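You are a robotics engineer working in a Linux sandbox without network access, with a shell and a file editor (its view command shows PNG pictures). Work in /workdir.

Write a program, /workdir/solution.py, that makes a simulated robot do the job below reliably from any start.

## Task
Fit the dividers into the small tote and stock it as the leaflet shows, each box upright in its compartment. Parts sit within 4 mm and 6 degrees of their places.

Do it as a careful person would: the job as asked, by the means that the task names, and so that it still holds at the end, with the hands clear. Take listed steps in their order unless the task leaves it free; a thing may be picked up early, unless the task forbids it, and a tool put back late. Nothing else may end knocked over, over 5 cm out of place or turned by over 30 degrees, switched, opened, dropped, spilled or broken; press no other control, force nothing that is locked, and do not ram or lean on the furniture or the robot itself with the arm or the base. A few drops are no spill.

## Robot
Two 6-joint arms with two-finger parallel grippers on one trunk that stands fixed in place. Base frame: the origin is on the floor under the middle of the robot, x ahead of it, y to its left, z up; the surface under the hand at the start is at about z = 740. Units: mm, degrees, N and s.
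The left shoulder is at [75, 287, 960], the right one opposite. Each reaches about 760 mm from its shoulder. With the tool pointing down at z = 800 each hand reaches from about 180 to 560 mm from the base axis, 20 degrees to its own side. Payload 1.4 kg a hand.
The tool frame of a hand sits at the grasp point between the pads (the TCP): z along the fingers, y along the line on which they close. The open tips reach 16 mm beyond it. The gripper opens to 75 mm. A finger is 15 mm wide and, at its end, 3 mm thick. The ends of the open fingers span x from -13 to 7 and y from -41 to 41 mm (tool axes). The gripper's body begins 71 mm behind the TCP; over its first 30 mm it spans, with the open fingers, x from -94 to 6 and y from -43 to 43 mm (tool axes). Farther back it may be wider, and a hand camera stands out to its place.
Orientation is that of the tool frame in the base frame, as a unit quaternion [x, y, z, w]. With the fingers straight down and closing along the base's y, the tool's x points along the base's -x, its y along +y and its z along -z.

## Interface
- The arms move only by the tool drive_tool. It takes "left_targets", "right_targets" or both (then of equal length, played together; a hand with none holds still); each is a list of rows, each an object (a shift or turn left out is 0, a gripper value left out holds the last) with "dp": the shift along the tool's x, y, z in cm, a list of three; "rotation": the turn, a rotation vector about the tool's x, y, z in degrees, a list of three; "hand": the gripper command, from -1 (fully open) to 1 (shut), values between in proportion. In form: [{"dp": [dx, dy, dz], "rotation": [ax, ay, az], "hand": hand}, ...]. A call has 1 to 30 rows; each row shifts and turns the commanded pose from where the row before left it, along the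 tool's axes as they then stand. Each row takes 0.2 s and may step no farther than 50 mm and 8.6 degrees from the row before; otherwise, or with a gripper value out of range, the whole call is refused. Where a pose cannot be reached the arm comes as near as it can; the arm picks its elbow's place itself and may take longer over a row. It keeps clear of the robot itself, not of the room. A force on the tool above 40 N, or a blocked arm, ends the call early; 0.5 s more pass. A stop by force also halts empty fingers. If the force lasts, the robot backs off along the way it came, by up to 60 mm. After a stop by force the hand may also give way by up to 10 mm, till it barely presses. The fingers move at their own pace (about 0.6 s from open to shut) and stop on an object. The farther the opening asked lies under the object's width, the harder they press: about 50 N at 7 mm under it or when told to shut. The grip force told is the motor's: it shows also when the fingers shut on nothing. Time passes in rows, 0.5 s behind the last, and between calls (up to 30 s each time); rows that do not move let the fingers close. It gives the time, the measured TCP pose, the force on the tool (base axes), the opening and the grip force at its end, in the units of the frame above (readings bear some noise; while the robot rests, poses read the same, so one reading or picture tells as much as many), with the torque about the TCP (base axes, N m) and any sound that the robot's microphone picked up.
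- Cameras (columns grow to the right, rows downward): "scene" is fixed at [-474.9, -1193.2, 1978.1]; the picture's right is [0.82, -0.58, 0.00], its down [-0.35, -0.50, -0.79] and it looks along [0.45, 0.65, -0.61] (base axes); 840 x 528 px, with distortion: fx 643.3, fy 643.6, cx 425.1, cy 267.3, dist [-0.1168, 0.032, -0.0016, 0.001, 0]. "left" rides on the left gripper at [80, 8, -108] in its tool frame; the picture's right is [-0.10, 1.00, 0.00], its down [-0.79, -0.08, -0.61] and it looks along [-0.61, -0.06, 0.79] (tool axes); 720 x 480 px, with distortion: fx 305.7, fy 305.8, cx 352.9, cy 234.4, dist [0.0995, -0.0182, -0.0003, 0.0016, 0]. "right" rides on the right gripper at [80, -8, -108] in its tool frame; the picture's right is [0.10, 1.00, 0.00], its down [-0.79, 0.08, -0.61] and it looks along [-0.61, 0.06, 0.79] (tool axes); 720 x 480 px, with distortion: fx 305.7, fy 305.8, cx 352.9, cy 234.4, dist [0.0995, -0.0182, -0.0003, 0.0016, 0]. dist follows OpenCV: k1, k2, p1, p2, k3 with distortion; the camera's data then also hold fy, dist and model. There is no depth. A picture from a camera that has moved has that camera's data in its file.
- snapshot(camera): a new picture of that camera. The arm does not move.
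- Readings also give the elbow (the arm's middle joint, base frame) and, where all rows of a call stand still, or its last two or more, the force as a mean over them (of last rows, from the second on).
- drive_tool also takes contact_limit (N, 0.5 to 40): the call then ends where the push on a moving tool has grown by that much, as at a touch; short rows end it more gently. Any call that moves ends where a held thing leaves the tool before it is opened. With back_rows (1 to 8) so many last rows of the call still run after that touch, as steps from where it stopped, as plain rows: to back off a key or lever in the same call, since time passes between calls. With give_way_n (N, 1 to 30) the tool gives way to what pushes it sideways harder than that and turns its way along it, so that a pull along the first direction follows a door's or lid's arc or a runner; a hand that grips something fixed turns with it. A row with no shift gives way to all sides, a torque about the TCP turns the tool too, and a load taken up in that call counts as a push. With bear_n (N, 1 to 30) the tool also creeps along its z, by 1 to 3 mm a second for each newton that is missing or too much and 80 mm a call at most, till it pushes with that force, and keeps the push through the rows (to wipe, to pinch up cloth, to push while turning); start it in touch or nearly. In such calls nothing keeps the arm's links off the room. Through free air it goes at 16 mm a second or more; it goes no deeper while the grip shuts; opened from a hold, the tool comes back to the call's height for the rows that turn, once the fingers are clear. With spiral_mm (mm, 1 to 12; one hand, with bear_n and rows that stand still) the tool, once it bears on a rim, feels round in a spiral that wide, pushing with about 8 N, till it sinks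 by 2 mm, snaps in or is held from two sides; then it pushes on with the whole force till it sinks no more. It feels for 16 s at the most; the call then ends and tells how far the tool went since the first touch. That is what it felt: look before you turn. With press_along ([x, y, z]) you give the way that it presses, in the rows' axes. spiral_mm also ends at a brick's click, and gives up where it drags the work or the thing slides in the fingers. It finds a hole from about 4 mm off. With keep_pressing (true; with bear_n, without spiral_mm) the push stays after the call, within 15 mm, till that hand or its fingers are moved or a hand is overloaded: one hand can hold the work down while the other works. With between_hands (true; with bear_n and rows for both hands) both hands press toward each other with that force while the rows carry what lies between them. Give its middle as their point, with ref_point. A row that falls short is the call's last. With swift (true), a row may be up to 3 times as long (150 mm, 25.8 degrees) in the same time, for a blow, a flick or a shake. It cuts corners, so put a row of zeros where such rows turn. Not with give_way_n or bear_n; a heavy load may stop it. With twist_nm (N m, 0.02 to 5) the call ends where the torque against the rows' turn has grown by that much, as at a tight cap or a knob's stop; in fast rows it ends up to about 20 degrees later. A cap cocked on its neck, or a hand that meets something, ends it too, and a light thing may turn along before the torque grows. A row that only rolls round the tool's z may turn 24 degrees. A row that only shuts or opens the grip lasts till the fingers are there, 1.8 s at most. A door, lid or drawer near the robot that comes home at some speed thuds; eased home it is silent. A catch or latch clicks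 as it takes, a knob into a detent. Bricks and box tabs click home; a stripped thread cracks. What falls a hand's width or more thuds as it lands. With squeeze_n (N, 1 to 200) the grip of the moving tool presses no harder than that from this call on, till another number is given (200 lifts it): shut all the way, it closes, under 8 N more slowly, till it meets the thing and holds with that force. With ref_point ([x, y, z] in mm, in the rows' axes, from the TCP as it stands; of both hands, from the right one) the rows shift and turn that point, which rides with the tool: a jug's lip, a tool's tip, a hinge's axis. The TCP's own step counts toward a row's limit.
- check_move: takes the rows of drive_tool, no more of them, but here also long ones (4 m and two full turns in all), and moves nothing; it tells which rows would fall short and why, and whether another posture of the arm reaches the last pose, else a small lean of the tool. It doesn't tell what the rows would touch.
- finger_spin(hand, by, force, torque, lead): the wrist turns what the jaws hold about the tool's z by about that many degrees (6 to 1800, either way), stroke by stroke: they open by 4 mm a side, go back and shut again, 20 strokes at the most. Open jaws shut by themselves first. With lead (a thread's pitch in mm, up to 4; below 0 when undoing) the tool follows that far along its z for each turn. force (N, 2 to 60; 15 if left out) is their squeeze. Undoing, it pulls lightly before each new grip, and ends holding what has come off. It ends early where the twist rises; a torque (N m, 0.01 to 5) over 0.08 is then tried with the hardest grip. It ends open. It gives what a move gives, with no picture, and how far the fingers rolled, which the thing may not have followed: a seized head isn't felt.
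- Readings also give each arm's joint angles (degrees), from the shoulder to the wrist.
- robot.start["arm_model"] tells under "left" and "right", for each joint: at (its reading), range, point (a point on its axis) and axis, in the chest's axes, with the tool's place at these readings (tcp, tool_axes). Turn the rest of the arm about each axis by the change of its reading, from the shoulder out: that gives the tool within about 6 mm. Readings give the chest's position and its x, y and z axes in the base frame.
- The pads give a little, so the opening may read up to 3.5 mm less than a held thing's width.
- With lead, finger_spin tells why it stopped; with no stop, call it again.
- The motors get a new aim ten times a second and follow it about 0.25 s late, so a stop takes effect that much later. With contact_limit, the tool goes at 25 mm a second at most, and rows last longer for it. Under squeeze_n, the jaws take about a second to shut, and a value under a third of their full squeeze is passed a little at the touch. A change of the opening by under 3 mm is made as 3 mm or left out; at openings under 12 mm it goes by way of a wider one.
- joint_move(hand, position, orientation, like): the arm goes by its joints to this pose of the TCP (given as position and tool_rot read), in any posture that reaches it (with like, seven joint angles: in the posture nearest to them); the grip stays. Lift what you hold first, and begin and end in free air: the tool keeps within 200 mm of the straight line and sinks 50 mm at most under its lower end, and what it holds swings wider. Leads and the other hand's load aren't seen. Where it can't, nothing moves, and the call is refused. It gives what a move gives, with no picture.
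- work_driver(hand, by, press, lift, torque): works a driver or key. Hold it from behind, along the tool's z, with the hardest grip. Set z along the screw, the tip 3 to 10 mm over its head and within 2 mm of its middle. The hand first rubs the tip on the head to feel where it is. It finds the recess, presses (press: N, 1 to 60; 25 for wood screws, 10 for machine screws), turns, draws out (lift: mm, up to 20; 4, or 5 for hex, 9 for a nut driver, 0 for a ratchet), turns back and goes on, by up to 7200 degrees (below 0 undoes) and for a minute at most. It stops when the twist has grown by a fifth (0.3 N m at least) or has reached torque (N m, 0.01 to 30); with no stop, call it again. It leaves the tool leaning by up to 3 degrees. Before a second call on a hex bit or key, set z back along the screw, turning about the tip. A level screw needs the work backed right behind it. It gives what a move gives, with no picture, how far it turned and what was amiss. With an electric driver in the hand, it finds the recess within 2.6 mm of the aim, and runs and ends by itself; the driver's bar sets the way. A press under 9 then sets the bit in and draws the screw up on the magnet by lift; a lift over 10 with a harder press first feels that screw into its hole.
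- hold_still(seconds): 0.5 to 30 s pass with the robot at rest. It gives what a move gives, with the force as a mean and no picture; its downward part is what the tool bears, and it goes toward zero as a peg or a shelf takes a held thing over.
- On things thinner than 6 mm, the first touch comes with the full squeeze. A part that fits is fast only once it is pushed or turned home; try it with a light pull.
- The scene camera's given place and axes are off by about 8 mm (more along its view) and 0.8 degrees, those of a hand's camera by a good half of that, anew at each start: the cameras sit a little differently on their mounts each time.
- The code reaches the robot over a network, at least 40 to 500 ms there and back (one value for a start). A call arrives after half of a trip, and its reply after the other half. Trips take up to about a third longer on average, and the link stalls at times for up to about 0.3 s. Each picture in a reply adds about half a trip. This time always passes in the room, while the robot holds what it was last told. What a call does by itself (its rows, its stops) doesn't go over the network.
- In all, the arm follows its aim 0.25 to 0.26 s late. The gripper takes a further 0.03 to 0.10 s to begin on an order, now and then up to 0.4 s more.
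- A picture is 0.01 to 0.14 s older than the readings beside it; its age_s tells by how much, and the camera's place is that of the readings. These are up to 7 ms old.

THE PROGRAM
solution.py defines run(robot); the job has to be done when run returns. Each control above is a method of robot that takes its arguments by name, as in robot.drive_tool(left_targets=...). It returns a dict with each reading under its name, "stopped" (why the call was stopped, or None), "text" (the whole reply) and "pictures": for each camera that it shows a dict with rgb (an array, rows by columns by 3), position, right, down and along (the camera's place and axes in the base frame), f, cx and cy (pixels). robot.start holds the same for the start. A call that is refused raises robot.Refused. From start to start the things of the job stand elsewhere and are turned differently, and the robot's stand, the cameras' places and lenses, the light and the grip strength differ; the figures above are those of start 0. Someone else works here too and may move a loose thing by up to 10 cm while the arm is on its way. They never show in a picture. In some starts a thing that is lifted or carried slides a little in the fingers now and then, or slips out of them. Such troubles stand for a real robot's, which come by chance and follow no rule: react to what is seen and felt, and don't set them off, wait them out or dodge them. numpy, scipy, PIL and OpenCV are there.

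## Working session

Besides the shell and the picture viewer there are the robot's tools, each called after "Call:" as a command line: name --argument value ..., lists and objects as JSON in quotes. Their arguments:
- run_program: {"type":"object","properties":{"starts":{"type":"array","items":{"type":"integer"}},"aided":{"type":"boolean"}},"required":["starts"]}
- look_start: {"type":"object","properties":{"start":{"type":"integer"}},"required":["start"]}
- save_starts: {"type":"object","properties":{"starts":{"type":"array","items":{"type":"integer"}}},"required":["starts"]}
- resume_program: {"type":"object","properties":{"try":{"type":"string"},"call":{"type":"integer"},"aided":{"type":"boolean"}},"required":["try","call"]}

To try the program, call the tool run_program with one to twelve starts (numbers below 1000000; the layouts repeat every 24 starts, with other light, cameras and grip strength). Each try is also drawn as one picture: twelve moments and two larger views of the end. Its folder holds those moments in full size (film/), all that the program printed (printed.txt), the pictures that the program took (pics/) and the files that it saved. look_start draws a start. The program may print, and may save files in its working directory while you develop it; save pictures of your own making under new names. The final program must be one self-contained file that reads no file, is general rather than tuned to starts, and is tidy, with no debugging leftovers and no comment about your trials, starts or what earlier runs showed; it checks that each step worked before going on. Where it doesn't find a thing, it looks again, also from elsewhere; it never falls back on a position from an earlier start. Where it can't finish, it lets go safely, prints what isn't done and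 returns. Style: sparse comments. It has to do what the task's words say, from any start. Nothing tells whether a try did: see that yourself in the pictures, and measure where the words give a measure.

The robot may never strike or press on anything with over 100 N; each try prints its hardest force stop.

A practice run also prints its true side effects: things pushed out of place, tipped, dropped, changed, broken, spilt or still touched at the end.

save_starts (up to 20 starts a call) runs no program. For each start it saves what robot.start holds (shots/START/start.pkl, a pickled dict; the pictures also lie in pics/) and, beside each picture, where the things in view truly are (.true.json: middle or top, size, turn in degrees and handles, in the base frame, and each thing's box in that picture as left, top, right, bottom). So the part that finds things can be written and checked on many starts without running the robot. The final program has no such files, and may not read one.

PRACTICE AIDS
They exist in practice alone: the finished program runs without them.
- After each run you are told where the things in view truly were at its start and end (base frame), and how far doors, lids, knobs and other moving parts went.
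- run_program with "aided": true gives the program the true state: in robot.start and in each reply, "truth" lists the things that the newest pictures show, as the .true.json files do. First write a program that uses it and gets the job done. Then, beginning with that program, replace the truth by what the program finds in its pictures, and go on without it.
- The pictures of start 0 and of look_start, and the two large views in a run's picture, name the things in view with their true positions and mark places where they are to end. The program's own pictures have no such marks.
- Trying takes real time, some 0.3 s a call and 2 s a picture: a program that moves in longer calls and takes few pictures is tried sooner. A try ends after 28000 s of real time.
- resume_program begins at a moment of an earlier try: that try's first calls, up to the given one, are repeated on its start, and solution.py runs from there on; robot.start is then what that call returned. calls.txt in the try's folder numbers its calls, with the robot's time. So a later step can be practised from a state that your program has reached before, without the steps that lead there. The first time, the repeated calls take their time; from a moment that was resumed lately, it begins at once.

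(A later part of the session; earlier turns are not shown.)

```bash
cd /workdir; cat mod/j_do.py
```

```text
# ---------------------------------------------------------------- handling

RIM = 35 - FLOOR


class Handler(Planner):
    def steer(self, arm, target, error, tries, watchers=(), leash=10):
        """Corrects the tool toward target() until the pictures put error() at 1 or less; False if it stays far off."""
        def astray():
            return norm((target() - arm.pose())[:3, 3]) > leash

        for _ in range(tries):
            for _ in range(2):
                if error() > 0.8 and not astray():
                    arm.settle(target())
            for watcher in (*watchers, arm):
                self.look(watcher)
            note("steer", round(error(), 2), to_twist(inverse(target()) @ arm.pose()))
            if error() <= 1 or astray():
                break
        return error() < 2.5 and not astray()

    def widest(self, arm, thing, T, tool):
        """The widest opening that leaves the fingers some room beside the thing at T, and that room."""
        openings = openings_for(thing.kind, inverse(T) @ tool)
        rooms = arm.clearance([arm.reach(tool)] * len(openings), self.obstacles(but=[thing]), openings,
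                              between=thing.solids(T))
        return openings[np.argmax(np.minimum(rooms, 4) > min(rooms.max(), 4) - 0.3)], rooms.max()

    @staticmethod
    def grips(arm, thing):
        """Whether the fingers press on something as wide as the thing."""
        width = 2 * thing.shape.half[np.argmax(abs(arm.pose()[:3, 1] @ thing.pose()[:3, :3]))]
        return arm.grip_force > 2 and abs(arm.opening - width + 1) < (4 if width > 10 else 1.2)

    def holding(self, arm):
        return arm.held is not None and self.grips(arm, arm.held)

    def approach(self, arm, thing, grasp):
        """Brings the open fingers round a thing."""
        planned = thing.pose()

        def target(off=0):
            if thing not in self.world.things or norm(to_twist(inverse(planned) @ thing.pose())) > 8 + 6 * thing.held:
                raise Mishap(f"the {thing.name} is not where it was")
            return pose(off * way_out(thing.pose() @ grasp)) @ thing.pose() @ grasp

        def error():
            return max(abs(to_twist(inverse(target()) @ arm.pose())) / (3, 1.8, 2.5, 1.2, 1.5, 1.2))

        arm.set_opening(self.widest(arm, thing, planned, target())[0])
        self.travel(arm, arm.reach(arm.raised(target(), max(CRUISE - target()[2, 3], 45) + 20 * thing.held, way_out(target()))))
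        if self.look(arm).get(thing, 0) < 0.6 and self.look(arm).get(thing, 0) < 0.6:
            self.setbacks.append((arm, target()))
            if not thing.held:
                self.world.lose(thing)
            raise Mishap(f"the {thing.name} is not seen at its place")
        if self.widest(arm, thing, thing.pose(), target())[1] < -1 - 4 * thing.fallen:
            raise Mishap(f"there is no room to take the {thing.name}")
        arm.glide(target(28), dither=DITHER[2:])
        self.look(arm)
        arm.glide(target())
        if not self.steer(arm, target, error, 3, leash=12):
            self.setbacks.append((arm, target()))
            raise Mishap(f"the fingers do not get round the {thing.name}")

    def grip(self, arm, thing, grasp):
        self.approach(arm, thing, grasp)
        seen = inverse(arm.pose()) @ thing.pose() @ turns_of(thing.kind)
        seen = seen[np.argmax(seen[:, 1, 1])]
        arm.set_opening(0, squeeze_n=20 if arm.opening > 50 else 200)
        note("grip", arm.opening)
        if not self.grips(arm, thing):
            self.setbacks.append((arm, arm.pose()))
            raise Mishap(f"the {thing.name} is not in the grip")
        # The pads centre the thing and square it up.
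        normal = max([*seen[:3, :3].T, *-seen[:3, :3].T], key=lambda axis: axis[1])
        seen = Rotation.align_vectors(Y, normal)[0].as_matrix() @ seen[:3]
        thing.attach(arm, pose(seen[:, 3] * [1, 0, 1], seen[:, :3]), 0)
        thing.loosen(thing.leeway(1.2, 1, 0.55))
        arm.held, self.other(arm).held = thing, None
        if thing.kind in BOXES:
            thing.shape = thing.shape.squeezed(arm.opening)

    def check_hold(self, arm, watcher=None):
        """Finds in pictures how the load sits in the fingers."""
        thing = arm.held
        for slack in (1.5, 5, 15):
            thing.loosen(thing.leeway(slack, slack, slack / 10))
            share = self.look(watcher or arm).get(thing, 0)
            note("hold", arm.opening, to_twist(inverse(thing.local())))
            if share > 0.55 and self.holding(arm):
                return
        raise Mishap(f"the {thing.name} has slipped")

    def hoist(self, arm):
        """Lifts the load until it clears everything that stands on the table."""
        arm.lift(max(TABLE + 112 - arm.held.corners()[:, 2].min(), 0))
        self.check_hold(arm)

    def let_go(self, arm, T, sigma):
        thing = arm.held
        opening = self.widest(arm, thing, T, arm.pose())[0]
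        arm.held, thing.shape, thing.fallen = None, SHAPES[thing.kind], bool(T[2, 2] < 0.9)
        if self.world.over_tote(T[:3, 3]):
            thing.attach(self.world.tote, inverse(self.world.tote.pose()) @ T, sigma)
        else:
            thing.attach(None, T, 0)
            thing.loosen(thing.leeway(1.5, 1.5))
        arm.set_opening(opening)
        arm.withdraw()
        self.look(arm)

    def facing(self, arm, goal):
        """The like turn of a goal that suits the arm's present hold best, or None."""
        thing = arm.held
        cost = self.strain(arm, thing, goal, inverse(thing.local())[None], 80, least=-2)[0]
        return goal @ turns_of(thing.kind)[np.argmin(cost)] if cost.min() < np.inf else None

    def follower(self, goal):
        """A function that gives the goal, which moves with the tote if it lies in it."""
        local = inverse(self.world.tote.pose()) @ goal
        return (lambda: self.world.tote.pose() @ local) if self.world.over_tote(goal[:3, 3]) else (lambda: goal)

    def set_box(self, arm, goal, from_above=True):
        box, place = arm.held, self.follower(goal)

        def tool(rise):
            return shift(z=rise) @ place() @ inverse(box.local())

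        def miss(rise):
            """The twist from the place to the box, along the table's axes."""
            middle = pose(place()[:3, 3])
            return to_twist(inverse(shift(z=rise) @ middle) @ box.pose() @ inverse(place()) @ middle)

        def stage(rise, tolerance, tries, speed, leash=10):
            arm.glide(tool(rise), speed)
            box.loosen(box.leeway(0.4, 0.4, 0.04))
            if not self.steer(arm, lambda: tool(rise), lambda: max(abs(miss(rise)) / tolerance), tries, leash=leash):
                raise Mishap(f"the {box.name} does not go down to its place")

        if from_above:
            self.travel(arm, arm.reach(arm.raised(tool(0), 112)))
            self.check_hold(arm)
            stage(RIM + 7, (2, 2, 3, 1.5, 1.5, 2), 4, 15, leash=25)
            stage(RIM - 18, (2.5, 2.5, 4, 1.5, 1.5, 2), 2, 6)
        stage(5, (1.3, 1.3, 2.5, 1, 1, 1.5), 3, 12)
        for _ in range(4):
            arm.settle(tool(-0.5))
            if max(abs(miss(0)[:3]) / (1, 1, 1.5)) < 1:
                break
        note("down", miss(0))
        self.let_go(arm, pose(place()[:3, 3]) @ from_twist(miss(0) * ON_TABLE) @ pose(rotation=place()[:3, :3]),
                    (1.5, 1.5, 0.4, 0.3, 0.3, 1.5))
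        note("SET", misfit(box.kind, box.pose(), place()))

    def watch(self, arm, place):
        """Brings the other hand's camera to where it sees both ends of the divider and of its place."""
        divider, watcher = arm.held, self.other(arm)
        half = divider.shape.half[0]
        marks = apply(place, np.vstack([grid((-half, half), [0], RIM + np.array([-22, 8, 38])),
                                        grid((-half - 6, half + 6), (-25, 25), [38])]))

        def worth(eyes, visible):
            sight = eyes - marks.mean(0)
            return visible.mean(1) ** 6 * (1 - norm(sight) / 800) * (0.4 + abs(sight @ place[:3, 1]) / norm(sight))

        sweep = np.vstack([arm.bulk(), arm.bulk(arm.reach(place @ inverse(divider.local())))])
        q, rating, visible = self.viewpoint(watcher, marks, worth, (150, 380), sweep, 8000)
        note("watch", rating, visible * 1)
        self.travel(watcher, q)
        self.check_hold(arm, watcher)

    def insert(self, arm, goal):
        """Tips one end of a divider in, slides it to the wall, levels it and lowers it home."""
        divider, watcher, place = arm.held, self.other(arm), self.follower(goal)
        half = divider.shape.half[0]

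        def placed(rise, dip=0, slide=0):
            return place() @ shift(low * slide, 0, rise - 30) @ turn(Y, low * np.degrees(dip / half)) @ shift(z=30)

        def tool(*where):
            return placed(*where) @ inverse(divider.local())

        def ends(*where):
            """Where the two bottom corners are from their places, the low one first."""
            corners = np.array([[low * half, 0, -30], [-low * half, 0, -30]])
            return (apply(divider.pose(), corners) - apply(placed(*where), corners)) @ place()[:3, :3] * [low, 1, 1]

        def go(*where, free=True):
            arm.glide(tool(*where), 8, free=free)
            self.world.tote.loosen((0.7, 0.7, 0, 0, 0, 0.3))
            divider.loosen((0.4, 0.2, 0.4, 0.2, 0.4, 0.1))

        def stage(where, tolerance, tries, leash=11):
            go(*where)
            arrived = self.steer(arm, lambda: tool(*where), lambda: (abs(ends(*where)) / tolerance).max(),
                                 tries, [watcher], leash)
            note("ends", where, ends(*where).ravel())
            if not arrived:
                raise Mishap(f"the {divider.name} does not go into its slots")

        def ease(end):
            outward = end * place()[:3, 0] @ unit(place()[:3, 3] - arm.stand.anchor[:3, 3])
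            return min(joint_margin(arm.joints_for(tool(RIM + 12, 7, -2))), 8) + 2 * outward

        eases = {}
        for low in (-1, 1):
            eases[low] = ease(low)
        low = max(eases, key=eases.get)
        self.travel(arm, arm.reach(arm.raised(tool(0, 7, -2), RIM + 30)))
        self.check_hold(arm)
        self.watch(arm, place())
        stage((RIM + 12, 7, -2), (1.2, 1.5, 2.5), 5, leash=25)
        for press in (2.5, 4, 6):
            stage((RIM + 1, 7, -2), (1.8, 2, 3), 2)
            stage((RIM + 1, 7, 0.5), (1.5, 1.5, 2.5), 2)
            go(RIM - 12, 0, press, free=False)
            self.look(watcher)
            self.look(arm)
            note("level", press, ends(RIM - 12).ravel())
            if ends(RIM - 12)[:, 2].max() < 6:
                break
            go(RIM + 3, 7, free=False)
        else:
            raise Mishap(f"the {divider.name} stays on the rim")
        stage((36, 0, 0), (4, 1.5, 4), 2)
        stage((12, 0, 0), (4, 3, 4), 2)
        stage((-2, 0, 0), (4, 3, 3.5), 2)
        note("home", ends(0).ravel())
        self.let_go(arm, divider.pose(), (0.7, 0.7, 1.5, 0.5, 0.5, 0.3))
        self.look(watcher)
        note("SEATED", ends(0).ravel())

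    def hand_over(self, giver, goal):
        """Passes a divider to the other arm, and returns that."""
        divider, taker = giver.held, self.other(giver)
        self.park(taker)
        offer, grasp = self.plan_handover(giver, goal)
        note("HANDOVER", offer, to_twist(grasp))
        self.travel(giver, offer)
        self.check_hold(giver)
        self.grip(taker, divider, grasp)
        giver.set_opening(min(giver.opening + 24, 75))
        giver.withdraw()
        self.park(giver)
        return taker

    def drag(self, move):
        """Moves a stand over the table by one of its dividers."""
        arm, divider, start = move.arm, move.thing, move.thing.pose()
        riders = [thing for thing in self.world.of_kind(divider.kind)
                  if thing is not divider and not thing.parent and not thing.fallen]
        self.take(move)
        before = divider.pose()
        try:
            arm.glide(move.goal @ inverse(start) @ arm.pose(), 4)
        finally:
            twist = to_twist(inverse(start) @ divider.pose() @ inverse(before) @ start) * ON_TABLE
            D = start @ from_twist(twist) @ inverse(start)
            note("dragged", twist, to_twist(inverse(start) @ move.goal))
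            for rider in riders:
                rider.attach(None, D @ rider.pose(), (3, 3, 0.1, 0.05, 0.05, 3))
            place, half = self.world.stands[divider.kind]
            self.world.stands[divider.kind] = D @ place, half
            self.let_go(arm, D @ start, 2)

    def take(self, move):
        self.park(self.other(move.arm))
        self.grip(move.arm, move.thing, move.grasp)

    def nudge(self, move):
        """Sets a box right within its compartment."""
        self.take(move)
        self.set_box(move.arm, nearest_turn(move.thing.kind, move.thing.pose(), move.goal), from_above=False)

    def deliver(self, thing, place, handover=False):
        """Brings a held thing to place(), with a few tries."""
        for tries_left in (2, 1, 0):
            try:
                self.hoist(thing.parent)
                for _ in range(3 * (thing.kind in DIVIDERS)):
                    if handover or self.facing(thing.parent, place()) is None:
                        self.hoist(self.hand_over(thing.parent, place()))
                        handover = False
                goal = self.facing(thing.parent, place())
                if goal is None:
                    raise Mishap(f"the {thing.name} cannot be brought to its place in this hold")
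                return (self.set_box if thing.kind in BOXES else self.insert)(thing.parent, goal)
            except Mishap as mishap:
                note("RETRY", mishap)
                if not (tries_left and thing.held and self.holding(thing.parent)):
                    raise
                self.clear(self.other(thing.parent))

    def carry(self, move):
        self.errand = self.follower(move.goal)
        self.take(move)
        self.deliver(move.thing, self.errand, move.handover)

    def put_down(self, arm):
        """Sets a box that could not be delivered on a free spot of the table."""
        box, near = arm.held, arm.pose()[:2, 3] * [0.7, 1]
        for spot in (*self.free_spots(box, near), *self.free_spots(box, near, lying=True)):
            if self.facing(arm, spot) is not None:
                return self.deliver(box, lambda: spot)
        raise Mishap(f"there is no place to put the {box.name} down")

    def clear(self, arm):
        """Opens a hand that bears no load, and takes it away from what it touched."""
        if arm.grip_force > 2:
            arm.set_opening(min(arm.opening + 16, 75))
        load = self.other(arm).held
        if arm.pose()[2, 3] < CRUISE or load and gap(arm.pose()[:3, 3], load.solids()) < 30:
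            arm.withdraw()


# ---------------------------------------------------------------- the job

class Job(Handler):
    def __init__(self, robot):
        super().__init__(robot)
        self.dragged, self.studied, self.corrections = set(), set(), collections.Counter()
        self.inspected, self.focus = False, None

    def note_stands(self):
        for kind in DIVIDERS:
            poses = np.array([thing.pose() for thing in self.world.of_kind(kind) if not thing.parent and not thing.fallen])
            if len(poses) == COUNTS[kind]:
                self.world.stands[kind] = (pose([*poses[:, :2, 3].mean(0), TABLE + 11], poses[0, :3, :3]),
                                           np.array([68, 22 * len(poses) - 8, 11]))

    def well_placed(self, slot):
        thing = self.occupant(slot)
        if thing is None:
            return False
        twist = misfit(thing.kind, thing.pose(), self.place_of(slot))
        if thing.kind in BOXES:
            return norm(twist[:2]) < 2.5 and twist[2] < 3 and norm(twist[3:]) < 4.2
        return abs(twist[1]) < 3.2 and twist[2] + abs(np.radians(twist[4])) * thing.shape.half[0] < 4

    def correct(self, slot):
        """Sets right what stands askew in a slot; False if there is nothing to do or it has been tried enough."""
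        thing = self.occupant(slot)
        if thing is None or self.well_placed(slot) or self.corrections[thing] >= 3:
            return False
        self.inspect(apply(thing.pose(), thing.shape.half * CORNERS[1::2] * [1, 1, 1.1]))
        self.corrections[thing] += 0.25
        if thing is self.occupant(slot) and not self.well_placed(slot):
            self.corrections[thing] += 0.75
            self.focus, move = thing.pose(), self.best_move(thing, self.place_of(slot), {})
            note("CORRECT", thing.kind, move.cost, misfit(thing.kind, thing.pose(), move.goal))
            if move.arm:
                (self.nudge if thing.kind in BOXES else self.carry)(move)
        return True

    def fill(self, slots):
        kind = slots[0][0]
        if kind in self.world.stands and kind not in self.dragged:
            move = self.plan_drag(kind, slots)
            if move.arm:
                note("DRAG", kind, move.arm.side, move.cost, to_twist(move.grasp), move.goal[:3, 3])
                self.focus = move.thing.pose()
                self.drag(move)
            self.dragged.add(kind)
            return
        move = self.plan(slots)
        if not move.arm:
            raise Mishap(f"no way is found to fill the place of a {kind} one")
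        note("MOVE", move.thing.kind, move.arm.side, move.cost, to_twist(move.grasp), to_twist(move.thing.pose()), move.goal[:3, 3], move.handover)
        self.focus = move.thing.pose()
        self.carry(move)

    def study(self, thing):
        """Looks at a fallen thing from several sides, to learn how it lies and which end is its top."""
        self.studied.add(thing)
        for look in range(4):
            if thing in self.world.things and (look < 1 or thing.top_proof < 8):
                self.inspect(thing.corners())

    def advance(self):
        """Does the next thing; False when nothing is left to do."""
        if self.world.missing():
            self.survey()
            if self.world.missing():
                raise Mishap("not found: " + ", ".join(self.world.missing()))
        for thing in self.world.things:
            if thing.fallen and thing not in self.studied:
                self.study(thing)
                return True
        self.note_stands()
        for step in STEPS:
            empty = [slot for slot in step if not self.occupant(slot)]
            if any(map(self.correct, step)) or empty and (self.fill(empty) or True):
                self.inspected = False
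                return True
        if self.inspected:
            return False
        for arm in self.arms:
            self.park(self.other(arm))
            self.inspect(apply(self.world.tote.pose(), CORNERS[1::2] * [105, 155, 60]), [arm], (220, 400))
        self.inspected = True
        return True

    def recover(self):
        """Empties the hands, takes them clear and looks at the place of the mishap."""
        for arm in self.arms:
            if arm.held and not self.holding(arm):
                self.focus = arm.held.pose()
                self.world.lose(arm.held)
                arm.held = None
                self.look(arm)
            if not arm.held:
                self.clear(arm)
        for arm in self.arms:
            if arm.held and arm.held.kind in BOXES:
                self.put_down(arm)
            elif arm.held:
                self.deliver(arm.held, self.errand, handover=True)
        if self.focus is not None:
            middle, self.focus = self.focus[:3, 3] * [1, 1, 0], None
            self.inspect(middle + grid((-90, 90), (-90, 90), [TABLE + 40]), ranges=(250, 400))

    def wind_up(self):
        """Lowers and lets go what is still held, and takes both arms clear."""
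        for arm in sorted(self.arms, key=lambda arm: arm.held is not None):
            if self.holding(arm):
                with contextlib.suppress(Mishap):
                    arm.glide(shift(z=TABLE + 1 - arm.held.corners()[:, 2].min()) @ arm.pose(), 5, contact_limit=10)
            arm.held = None
            with contextlib.suppress(Mishap):
                self.clear(arm)
                self.park(arm)

    def do(self):
        for arm in self.arms:
            self.world.see(arm, self.robot.start["pictures"][arm.side])
        troubled, patience, best = False, 10, 0
        while patience > 0:
            try:
                if troubled:
                    self.recover()
                troubled, patience = False, patience - 0.25
                if not self.advance():
                    break
                filled = sum(self.occupant(slot) is not None for slot in SLOTS)
                if filled > best:
                    patience, best = 10, filled
            except Mishap as mishap:
                note("MISHAP", mishap)
                print(mishap)
                troubled, patience = True, patience - 1
        self.wind_up()
        undone = [kind for kind, local in SLOTS if not (self.world.of_kind("tote") and self.well_placed((kind, local)))]
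        print("Not in place: " + ", ".join(undone) if undone else "The tote is divided and stocked.")


def run(robot):
    Job(robot).do()
```

```bash
cd /workdir; cat tmp/lg.sh; ls runs | tail -8; W=170 tmp/lg.sh 016_start2 1 400 | grep -v "  see\|steer\|hold \|review\|new " | cut -c1-170 | head -170
```

```text
#!/bin/bash
# lg.sh run from to
awk -v a=${2:-0} -v b=${3:-9999} '{n=substr($0,2,3)+0; if(substr($0,1,1)!="[" || (n>=a&&n<=b)) print}' /workdir/runs/$1/log.txt | cut -c1-${W:-190}
015_start3
015_start4
015_start9
016_start12
016_start19
016_start2
016_start4
016_start9
[ 13] MOVE long left 7.23 [   4.      0.     24.15   -0.   -160.     -0.  ] [294.24 186.02 776.02   0.01   0.01  71.59] [556.33  83.76 774.08] False
[ 16] grip 2.2
[ 18] watch 0.15 [1 1 1 0 1 1 1 1 0 1]
[ 21] ends (78, 7, -2) [ 0.13  1.09 -1.    0.13  1.13 -0.9 ]
[ 25] ends (67, 7, -2) [ 0.1   0.4  -5.71  0.09  0.83 -5.95]
[ 29] ends (67, 7, 0.5) [-0.4   0.41 -4.63 -0.35  0.71 -3.57]
[ 31] level 2.5 [ 0.69 -1.15  6.95  0.71 -0.72 10.43]
[ 33] ends (67, 7, -2) [ 1.    0.71 -1.09  0.98  0.31 -1.65]
[ 37] ends (67, 7, 0.5) [-0.37  2.29  4.   -0.34  2.83  4.49]
[ 39] level 4 [ 0.59 -0.15  1.96  0.61  0.51  4.51]
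[ 41] ends (36, 0, 0) [ 0.39  0.4  -3.51  0.39  0.01 -2.19]
[ 43] ends (12, 0, 0) [ 0.57  0.39 -0.23  0.57  0.03  0.51]
[ 44]         forget long [366. 164. 776.] 0.06
[ 45]         try long [397. 204. 812.  50. 102.  54.] 0.83 0.82 52.0 0.83
[ 45]         try long [362. 197. 776.  63.  85.  61.] 0.0 0.0 0.0 0.6
[ 45]         try long [365. 214. 785.  45. -54. -64.] 0.0 0.0 0.0 0.83
[ 45] ends (-2, 0, 0) [-0.23  0.29  0.01 -0.23  0.09  0.93]
[ 45] home [-0.23  0.29 -1.99 -0.23  0.09 -1.07]
[ 46]         try long [371. 257. 776. 102.  69.  44.] 0.58 0.25 105.0 0.67
[ 46]         try long [462. 171. 895.  55. -76. -41.] 0.05 0.05 59.0 0.47
[ 46]         try long [371. 238. 792.  66.  70.  56.] 0.22 0.12 124.0 0.89
[ 47]         try long [ 738.   86.  816.  -12.  -98. -118.] 0.35 0.08 127.0 nan
[ 47]         try long [ 576.   54.  873.  -27. -101. -119.] 0.83 0.08 158.0 nan
[ 47]         try long [ 724.   69.  821.  -16.  -96. -122.] 0.64 0.38 140.0 nan
[ 47] SEATED [-0.2  -0.04 -0.89 -0.2   0.01 -0.22]
[ 48]         try long [657. 237. 820.  91.  50.  -3.] 0.57 0.29 172.0 nan
[ 48]         try long [ 669.  203.  825.  -13.  -84. -116.] 0.81 0.33 156.0 nan
[ 48]         try long [ 652.  217.  839.   -4.  -95. -100.] 0.74 0.46 179.0 nan
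[ 50]         try long [630. 208. 833.  41.  39.  18.] 0.68 0.38 171.0 nan
[ 50]         try long [ 814.  385.  776.   12.  -58. -132.] 0.93 0.62 143.0 0.2
[ 50]         try long [ 684.  241.  818.   -4.  -73. -112.] 0.8 0.42 155.0 nan
[ 51]         try long [341. 199. 798.  17.  -2.  71.] 0.49 0.47 123.0 0.79
[ 51]         try long [340. 186. 807.   6.  -7.  71.] 0.77 0.38 111.0 0.81
[ 51]         try long [360. 247. 817.   4.  16.  72.] 0.52 0.39 122.0 0.61
[ 52]         try long [393. 262. 827.  22.  71.  68.] 0.55 0.22 172.0 0.7
[ 52]         try long [349. 204. 788.  71. -97. -58.] 0.55 0.55 109.0 0.86
[ 52]         try long [345. 249. 760.  70. -95. -67.] 0.4 0.41 112.0 0.85
[ 53]         try long [ 886.  167.  856.  -51.  -98. -133.] 0.74 0.54 47.0 nan
[ 53]         try long [ 926.  139.  824.  -66. -107. -128.] 0.0 0.0 0.0 nan
[ 53]         try long [888. 127. 837. 102.  -1. -48.] 0.48 0.27 31.0 nan
[ 54] MOVE long left 0.01 [ -3.   0.  23.   0. 180.   0.] [332.22 171.66 776.     0.     0.    71.66] [487.02  90.7  774.25] False
[ 58] grip 2.3
[ 60] watch 0.33 [1 1 1 1 1 1 1 1 0 1]
[ 65] ends (78, 7, -2) [-0.78  0.11 -1.1  -0.77  0.41 -0.97]
[ 67] ends (67, 7, -2) [-1.26  0.93 -1.99 -1.21  1.19 -1.07]
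[ 69] ends (67, 7, 0.5) [-1.34  0.03 -2.01 -1.33  0.05 -1.82]
[ 71] level 2.5 [-0.81  0.44 -6.82 -0.79  0.53 -2.99]
[ 73] ends (36, 0, 0) [-0.69  0.37 -1.77 -0.68 -0.11 -0.89]
[ 75] ends (12, 0, 0) [-0.69  0.21  0.94 -0.69  0.16  1.4 ]
[ 77] ends (-2, 0, 0) [-0.74  0.1   0.88 -0.74  0.15  0.25]
[ 77] home [-0.74  0.1  -1.12 -0.74  0.15 -1.75]
[ 79] SEATED [-0.75  0.36  0.17 -0.75  0.11 -0.46]
[ 79] MOVE short left 12.55 [ 61.     0.    23.59   0.   143.     0.  ] [566.21 399.27 775.99   0.    -0.   -77.08] [513.36  13.35 774.31] False
[ 82] grip 2.0
[ 84] watch 0.03 [1 0 0 1 1 0 1 0 1 1]
[ 89] ends (78, 7, -2) [ 1.    0.74  1.53  0.9  -0.26  0.09]
[ 93] ends (67, 7, -2) [-0.92  0.78 -2.24 -0.83  1.27 -0.96]
[ 95] ends (67, 7, 0.5) [-0.11 -0.31  1.27 -0.05  0.12  2.03]
[ 97] level 2.5 [  0.49   0.74 -12.09   0.51   0.64  -9.63]
[ 99] ends (36, 0, 0) [ 0.46  0.65 -3.16  0.46  1.01 -2.42]
[103] ends (12, 0, 0) [ 0.97 -0.73  1.71  0.97 -0.34  1.16]
[105] ends (-2, 0, 0) [ 0.85 -0.76  2.46  0.86 -0.26  2.17]
[105] home [ 0.85 -0.76  0.46  0.86 -0.26  0.17]
[107] SEATED [ 0.22 -0.49 -0.54  0.22 -0.61 -0.52]
[107] MOVE short left 1.01 [ -2.     0.    24.15   0.   160.     0.  ] [479.53 379.49 775.98   0.02   0.01 -76.95] [520.54  85.67 774.45] False
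[111] grip 2.1
[113] watch 0.63 [1 1 1 1 1 1 1 1 1 1]
[116] ends (78, 7, -2) [-1.13 -1.45 -1.95 -1.03 -0.56 -0.59]
[118] ends (67, 7, -2) [-0.11 -0.48 -2.44 -0.05 -0.56 -1.56]
[122] ends (67, 7, 0.5) [-1.3   0.92  2.47 -1.27  0.97  2.9 ]
[124] level 2.5 [-2.53  1.62  0.16 -2.14  1.63 12.36]
[128] ends (67, 7, -2) [ 0.72 -0.92  0.12  0.73  0.44  0.23]
[132] ends (67, 7, 0.5) [ 2.92 -0.04  5.19  2.8  -0.38  3.36]
[134] level 4 [10.57 -2.07 11.47 10.63 -2.39  6.62]
[138] ends (67, 7, -2) [ 0.43 -0.65  1.87  0.44 -0.35  2.  ]
[142] ends (67, 7, 0.5) [ 1.04 -0.87  1.51  1.02 -0.95  1.24]
[144] level 6 [  1.02   2.39 -10.15   1.09   2.15  -4.9 ]
[146] ends (36, 0, 0) [ 0.37  0.46 -2.31  0.37  0.71 -1.86]
[148] ends (12, 0, 0) [ 1.07 -0.16  3.18  1.07 -0.06  2.2 ]
[150] ends (-2, 0, 0) [ 1.14 -0.43  3.18  1.14  0.02  3.01]
[150] home [ 1.14 -0.43  1.18  1.14  0.02  1.01]
[152] SEATED [ 0.61 -0.07 -1.15  0.61  0.07 -0.62]
[152] MOVE short left 0.35 [ -9.     0.    23.81   0.   170.     0.  ] [523.89 390.01 775.93   0.02   0.03 -77.06] [527.67 159.92 774.46] False
[155] grip 2.1
[157] watch 0.58 [1 1 1 1 1 1 1 1 1 1]
[166] ends (78, 7, -2) [-0.4   0.59 -0.04 -0.35  0.15  0.66]
[170] ends (67, 7, -2) [ 0.11 -0.29 -0.8   0.14 -0.06 -0.52]
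[172] ends (67, 7, 0.5) [-0.45 -0.41  0.95 -0.44 -0.19  1.03]
[174] level 2.5 [ 1.1   1.68 -4.39  1.1   1.05 -3.61]
[178] ends (36, 0, 0) [ 1.15 -0.36 -1.26  1.15 -0.08 -1.42]
[180] ends (12, 0, 0) [ 0.54 -0.26  2.33  0.54 -0.02  2.43]
[182] ends (-2, 0, 0) [ 0.13 -0.17  1.83  0.13  0.37  1.77]
[182] home [ 0.13 -0.17 -0.17  0.13  0.37 -0.23]
[184] SEATED [-0.25 -0.36 -0.84 -0.25  0.13 -0.54]
[184] MOVE orange right 19.21 [  0.     0.    37.99   0.   150.     0.  ] [ 583.3  -166.61  783.92   -0.02   -0.02  -11.48] [ 480. -120.  784.] False
[187] grip 51.3
[194] down [ 0.74  0.73  1.29  0.1  -0.28 -0.03]
[195] SET [ 0.29  0.38  0.    0.    0.   -0.33]
[195] MOVE blue right 9.04 [  0.   0.  41.   0. 180.   0.] [ 464.11 -221.75  788.02   -0.08   -0.11  -89.24] [300.   0. 788.] False
[198] grip 50.6
[203] down [-0.4  -0.89 -0.64 -0.22  0.1  -0.08]
[204] SET [-0.67 -1.34  0.    0.    0.   -0.13]
[204] MOVE pink right 11.21 [  0.    0.   39.1   0.  129.    0. ] [ 689.42 -230.3   787.     -0.01   -0.    -22.19] [582.77  44.06 791.5 ] False
[207] grip 50.5
[214] down [ 0.55  0.53  3.99  0.06 -0.09  0.05]
[215] SET [-0.16  0.49 -0.6  -0.02 -0.09 -0.11]
[215] MOVE red right 8.17 [  0.     0.    38.96   0.   136.     0.  ] [ 277.78 -138.09  785.75   -0.01    0.07   65.42] [576.02 -29.8  790.48] False
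[218] grip 51.0
[227] down [ 1.42  0.69 -0.29  0.11 -0.26 -0.03]
[228] SET [-0.42  0.83 -0.41 -0.01 -0.01  0.01]
[228] MOVE blue left 2.83 [  0.     0.    41.99   0.   150.     0.  ] [299.15  -1.16 788.     0.     0.   -10.03] [589.29 118.04 792.52] False
[231] grip 50.6
[237] down [-1.25  0.38 -1.39  0.08  0.28  0.12]
[238] SET [-1.37  1.13 -1.01  0.07  0.05  0.48]
[238] MOVE blue left 2.25 [  0.     0.    41.99   0.   150.     0.  ] [369.5  381.65 788.05   0.03   0.02  53.88] [596.14 192.17 792.54] False
[241] grip 50.5
[246] down [ 0.88  0.49  1.03 -0.01 -0.29  0.05]
[247] SET [ 1.89  0.59 -1.04  0.13  0.05  0.21]
[247] MOVE orange left 8.82 [  0.     0.    37.59 106.02 106.02 -35.47] [ 480.15 -119.25  784.      0.      0.     15.56] [530.55 198.23 788.47] False
[250] grip 51.3
[258] down [ 0.77 -0.87  0.17 -0.05 -0.13 -0.19]
[259] SET [ 0.79  0.11 -0.74  0.02 -0.24  0.35]
[260] CORRECT blue 2.82 [ 2.94  0.17 -1.08 -0.26  0.03 -0.2 ]
[263] grip 50.5
[265] down [ 1.57 -0.6   3.17 -0.03 -0.34  0.02]
[266] SET [ 4.5  -0.38 -0.78  0.07  0.14  0.23]
[267] CORRECT blue 2.33 [ 5.05 -0.45 -0.99  0.11  0.04  0.18]
[270] grip 50.5
[273] down [-0.22 -0.46  0.85 -0.19 -0.22 -0.05]
[274] SET [ 1.56 -0.38 -0.73  0.08  0.17  0.1 ]
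[274] MOVE purple left 6.3 [  0.     0.    36.59 106.02 106.02 -35.47] [ 294.7  -252.84  782.96   -0.05    0.06   30.17] [523.59 124.3  787.45] False
[277] grip 50.5
[282] down [ 0.06  0.39  1.27 -0.09 -0.17  0.01]
[283] SET [ 1.18  0.68 -0.76  0.05 -0.04  0.18]
[283] MOVE red left 6.21 [   0.      0.     39.99 -110.4   110.4    29.58] [387.25 522.79 785.94   0.02   0.01 -85.  ] [510.51 -23.73 790.41] False
[286] grip 51.1
[292] down [ 0.69  0.04 -1.18  0.   -0.    0.02]
[293] SET [ 0.75 -0.31 -0.16 -0.03 -0.09 -0.01]
[293] MOVE orange right 12.4 [  0.     0.    38.15   0.   160.     0.  ] [ 574.25 -374.26  784.     -0.01   -0.    -35.92] [ 240. -100.  784.] False
[296] grip 51.3
[304] down [ 0.66  0.38  0.29  0.16 -0.21 -0.14]
[305] SET [-0.06 -0.27  0.    0.    0.   -0.72]
[305] MOVE purple right 11.4 [  0.     0.    34.04   0.   122.     0.  ] [ 301.28 -355.44  783.      0.      0.     45.36] [458.24 130.31 787.39] False
[308] grip 50.5
[309] RETRY the purple box cannot be brought to its place in this hold
[310] RETRY the purple box cannot be brought to its place in this hold
[311] RETRY the purple box cannot be brought to its place in this hold
[311] MISHAP the purple box cannot be brought to its place in this hold
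[320] down [ 2.54 -0.76  1.32 -0.29 -0.82 -0.23]
[321] SET [ 0.77  2.61  0.    0.    0.   -0.56]
[322] MOVE purple left 11.56 [  0.    0.   35.1   0.  129.    0. ] [ 262.51 -339.19  783.      0.      0.    -59.76] [463.03 196.71 787.41] False
[327] grip 50.6
[330]         forget orange [536. 268. 788.] 0.3
[333] down [ 0.42 -0.01  1.06 -0.08 -0.24 -0.11]
[334]         try orange [361. 193. 869. 122. -12. -77.] 0.0 0.0 0.0 0.0
[334]         try orange [ 698.  170.  783.   -9. -106. -114.] 0.0 0.0 0.0 0.5
[334]         try orange [364. 190. 867. 111.  -1. -80.] 0.19 0.12 26.0 0.25
[334] SET [ 0.14  0.44 -1.07  0.13 -0.15  0.04]
[335]         try orange [542. 190. 799. 157.  -2.  26.] 0.7 0.53 57.0 1.0
[335]         try orange [547. 188. 774.  63.  63.  65.] 0.83 0.53 42.0 0.35
[335]         try orange [536. 192. 810. -29.  31. 169.] 0.56 0.24 61.0 0.83
[336]         try orange [691. -26. 810. -16. 110. 137.] 0.55 0.44 103.0 0.02
[336]         try orange [693. -25. 808. -17. 110. 135.] 0.51 0.41 101.0 0.02
[336]         try orange [692. -26. 810. 102.  -6.  12.] 0.44 0.37 103.0 0.02
[337]         top orange 0 0
[338]         forget purple [460. 131. 786.] 0.17
[338]         top orange 2 2
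[338] CORRECT purple 6.58 [ 3.56  0.4  -0.63 -0.06  0.11 -0.6 ]
[339]         try purple [746.  55. 776.  47. -77. -79.] 0.85 0.7 27.0 0.0
[339]         try purple [711.  98. 838. -38. 102. 101.] 0.75 0.61 106.0 0.12
```

```bash
cd /workdir; cat tmp/q.py; cat tmp/fin.py; cat tmp/tr.py; cat tmp/replay.py; cat tmp/lib.py; cat tmp/hd.py
```

```text
import sys,re,numpy as np
for run in sys.argv[1:]:
    rows=[(int(m[0]),m[1],[float(v) for k,v in re.findall(r'([a-z]{3}\*?)(\d\.\d\d)',m[2]) if k!='lea']) for m in re.findall(r'\[ *(\d+)\]   see (\w) [\d.]+ (.*)',open(f'/workdir/runs/{run}/log.txt').read())]
    for a in 'rl':
        print(run if a=='r' else ' '*len(run),a,*[(lambda v:f"{100*np.mean(v):3.0f}" if v else '  .')([x for n,s,v in rows if s==a and lo<=n<hi for x in v]) for lo,hi in zip([1,6,12]+list(range(20,400,20)),[6,12]+list(range(20,420,20)))])
import sys,pickle,re,numpy as np
sys.path.insert(0,'/workdir/tmp')
exec(open('/workdir/tmp/lib.py').read().split('def overlay')[0])
for run in sys.argv[1:]:
    d=pickle.load(open(f'/workdir/runs/{run}/log.pkl','rb'));log=open(f'/workdir/runs/{run}/log.txt').read()
    S=[r['truth'] for n,k,r in d['calls'] if n=='snapshot' and r.get('truth')]
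    est=[(m[0],np.array(m[1].split(),float)) for m in re.findall(r'FINAL (\w+) \[(.*?)\]',log)]
    out=[]
    if S:
        th={(t['name'],tuple(t['centre'])):t for s in S[-2:] for t in s}.values()
        tote=[t for t in th if 'tote' in t['name']][0];T=pose(tote['centre'])@turn(Z,wrap(tote['yaw']-90,180))
        for kind,L in SLOTS:
            c=[t for t in th if NAMES.get(t['name'])==kind and norm(apply(inverse(T),np.array([t['centre']]))[0]-L[:3,3])<20]
            e=[v[:3]-L[:3,3] for k,v in est if k==kind and norm(v[:3]-L[:3,3])<20]
            p=(apply(inverse(T),np.array([c[0]['centre']]))[0]-L[:3,3]) if c else None
            out.append(f"{kind[:2]} "+(f"{p[0]:.0f},{p[1]:.0f}" if c else '?')+(f"({e[0][0]:.1f},{e[0][1]:.1f})" if e else '(?)'))
    print(run,*[f"{w}{log.count(w)}" for w in ('RETRY','MISHAP','CORRECT','forget','REFUSED','SOUND')],'\n  ',' '.join(out))
import pickle,sys
d=pickle.load(open(f'/workdir/runs/{sys.argv[1]}/log.pkl','rb'));n=2;a,b=int(sys.argv[2]),int(sys.argv[3])
for i,(name,k,r) in enumerate(d['calls']):
    n+=name=='snapshot'
    if a<=n<=b and name=='snapshot':
        print(n,[(t['name'][:8],t['centre'],t['yaw']) for t in r.get('truth',[]) if any(w in t['name'] for w in sys.argv[4:])])
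"""replay.py run n1 n2 ... : replays a run with its own code, dumps the job before these pictures"""
import sys,os,pickle,types,glob
import numpy as np,cv2
def load(path=None):
    src=open(path).read() if path else ''.join(open(f).read() for f in sorted(glob.glob('/workdir/mod/[a-y]_*.py')))
    src=src.split('# ---------------------------------------------------------------- development only')[0]
    m=types.ModuleType('sol');sys.modules['sol']=m;m.note=lambda *a:None
    exec(compile(src,'sol','exec'),m.__dict__);return m
class Done(BaseException): pass
class Fake:
    class Refused(Exception): pass
    def __init__(s,d): s.start=d['start'];s.calls=d['calls'];s.k=0
    def __getstate__(s): return {}
    def __getattr__(s,name):
        if name.startswith('__'): raise AttributeError(name)
        def call(**k):
            if s.k>=len(s.calls): raise Done()
            n,kw,r=s.calls[s.k];s.k+=1
            if n!=name or (n=='snapshot' and kw!=k): print('diverged at call',s.k,n,name);raise Done()
            return r
        return call
if __name__=='__main__':
    run=sys.argv[1];want=set(map(int,sys.argv[2:]))
    m=load(f'/workdir/runs/{run}/solution.py');d=pickle.load(open(f'/workdir/runs/{run}/log.pkl','rb'))
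    cv2.setNumThreads(1)
    job=m.Job(Fake(d));see=m.World.see;n=[0]
    def hooked(self,arm,picture):
        n[0]+=1
        if n[0] in want:
            self.view=None;pickle.dump((job,arm,picture),open(f'/workdir/tmp/st_{run}_{n[0]}.pkl','wb'))
            if n[0]==max(want): raise Done()
        return see(self,arm,picture)
    m.World.see=hooked
    try: job.do()
    except Done: print('done at',n[0])
import glob,pickle,time,sys,json
exec(''.join(open(f).read() for f in sorted(glob.glob('/workdir/mod/[a-y]_*.py'))))
np.set_printoptions(precision=2,suppress=True,linewidth=220)
NAMES={'small tote':'tote','long divider':'long','short divider':'short','candle bulb box':'blue','gauze box':'pink','loose tea box':'red','hand cream box':'orange','ear plug box':'purple','small battery box':'green'}
def overlay(world,arm,view,ag,sc=1):
    im=np.clip(view.rgb,0,255).astype(np.uint8);im=cv2.resize(im,None,fx=sc,fy=sc,interpolation=cv2.INTER_CUBIC)
    cs,_=cv2.findContours(cv2.resize(view.covered.astype(np.uint8),None,fx=sc,fy=sc,interpolation=0),cv2.RETR_LIST,cv2.CHAIN_APPROX_NONE);cv2.drawContours(im,cs,-1,(255,0,255),1)
    for t,e in world.in_sight(arm,view,list(world.things)+[t for t in ag if t not in world.things and t.kind=='fingers']).items():
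        T=inverse(arm.camera.pose())@t.pose();uv=view.lens.pixels(apply(T,e[:,0]));o=view.edge_offsets(T,e,2)[0]
        for p,k in zip(uv,o): cv2.circle(im,tuple((((p+.5)*sc-.5)*16).round().astype(int)),12,(0,255,0) if abs(k)<.9 else (255,0,0),-1,cv2.LINE_AA,4)
        cv2.putText(im,f"{t.kind[:3]}{ag.get(t,-1):.2f}",tuple((uv.mean(0)*sc).astype(int)),0,.4,(255,255,0))
    return im
def montage(ims,cols,f='/workdir/tmp/a.png',sc=1):
    ims=[cv2.resize(i,None,fx=sc,fy=sc,interpolation=cv2.INTER_AREA) for i in ims]
    while len(ims)%cols: ims.append(ims[0]*0)
    cv2.imwrite(f,np.vstack([np.hstack(ims[i:i+cols]) for i in range(0,len(ims),cols)])[...,::-1])
def compare(world,truth):
    out=[];A=[];B=[]
    for t in world.things:
        c=[u for u in truth if NAMES.get(u['name'])==t.kind]
        T=t.pose()
        if not c: out.append((t.kind,T[:3,3].round().tolist()));continue
        u=min(c,key=lambda u:norm(T[:2,3]-u['centre'][:2]));out.append((t.kind,(T[:3,3]-u['centre']).round(1).tolist(),round(float(wrap(heading(T)-u['yaw'],90)),1)))
    return out
import sys,time,glob;sys.path.insert(0,'/workdir/tmp')
import replay,pickle
from replay import Fake
m=replay.load();globals().update({k:v for k,v in m.__dict__.items() if not k.startswith('__')})
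np.set_printoptions(precision=2,suppress=True,linewidth=220)
def st(f): return pickle.load(open(f'/workdir/tmp/st_{f}.pkl','rb'))
```

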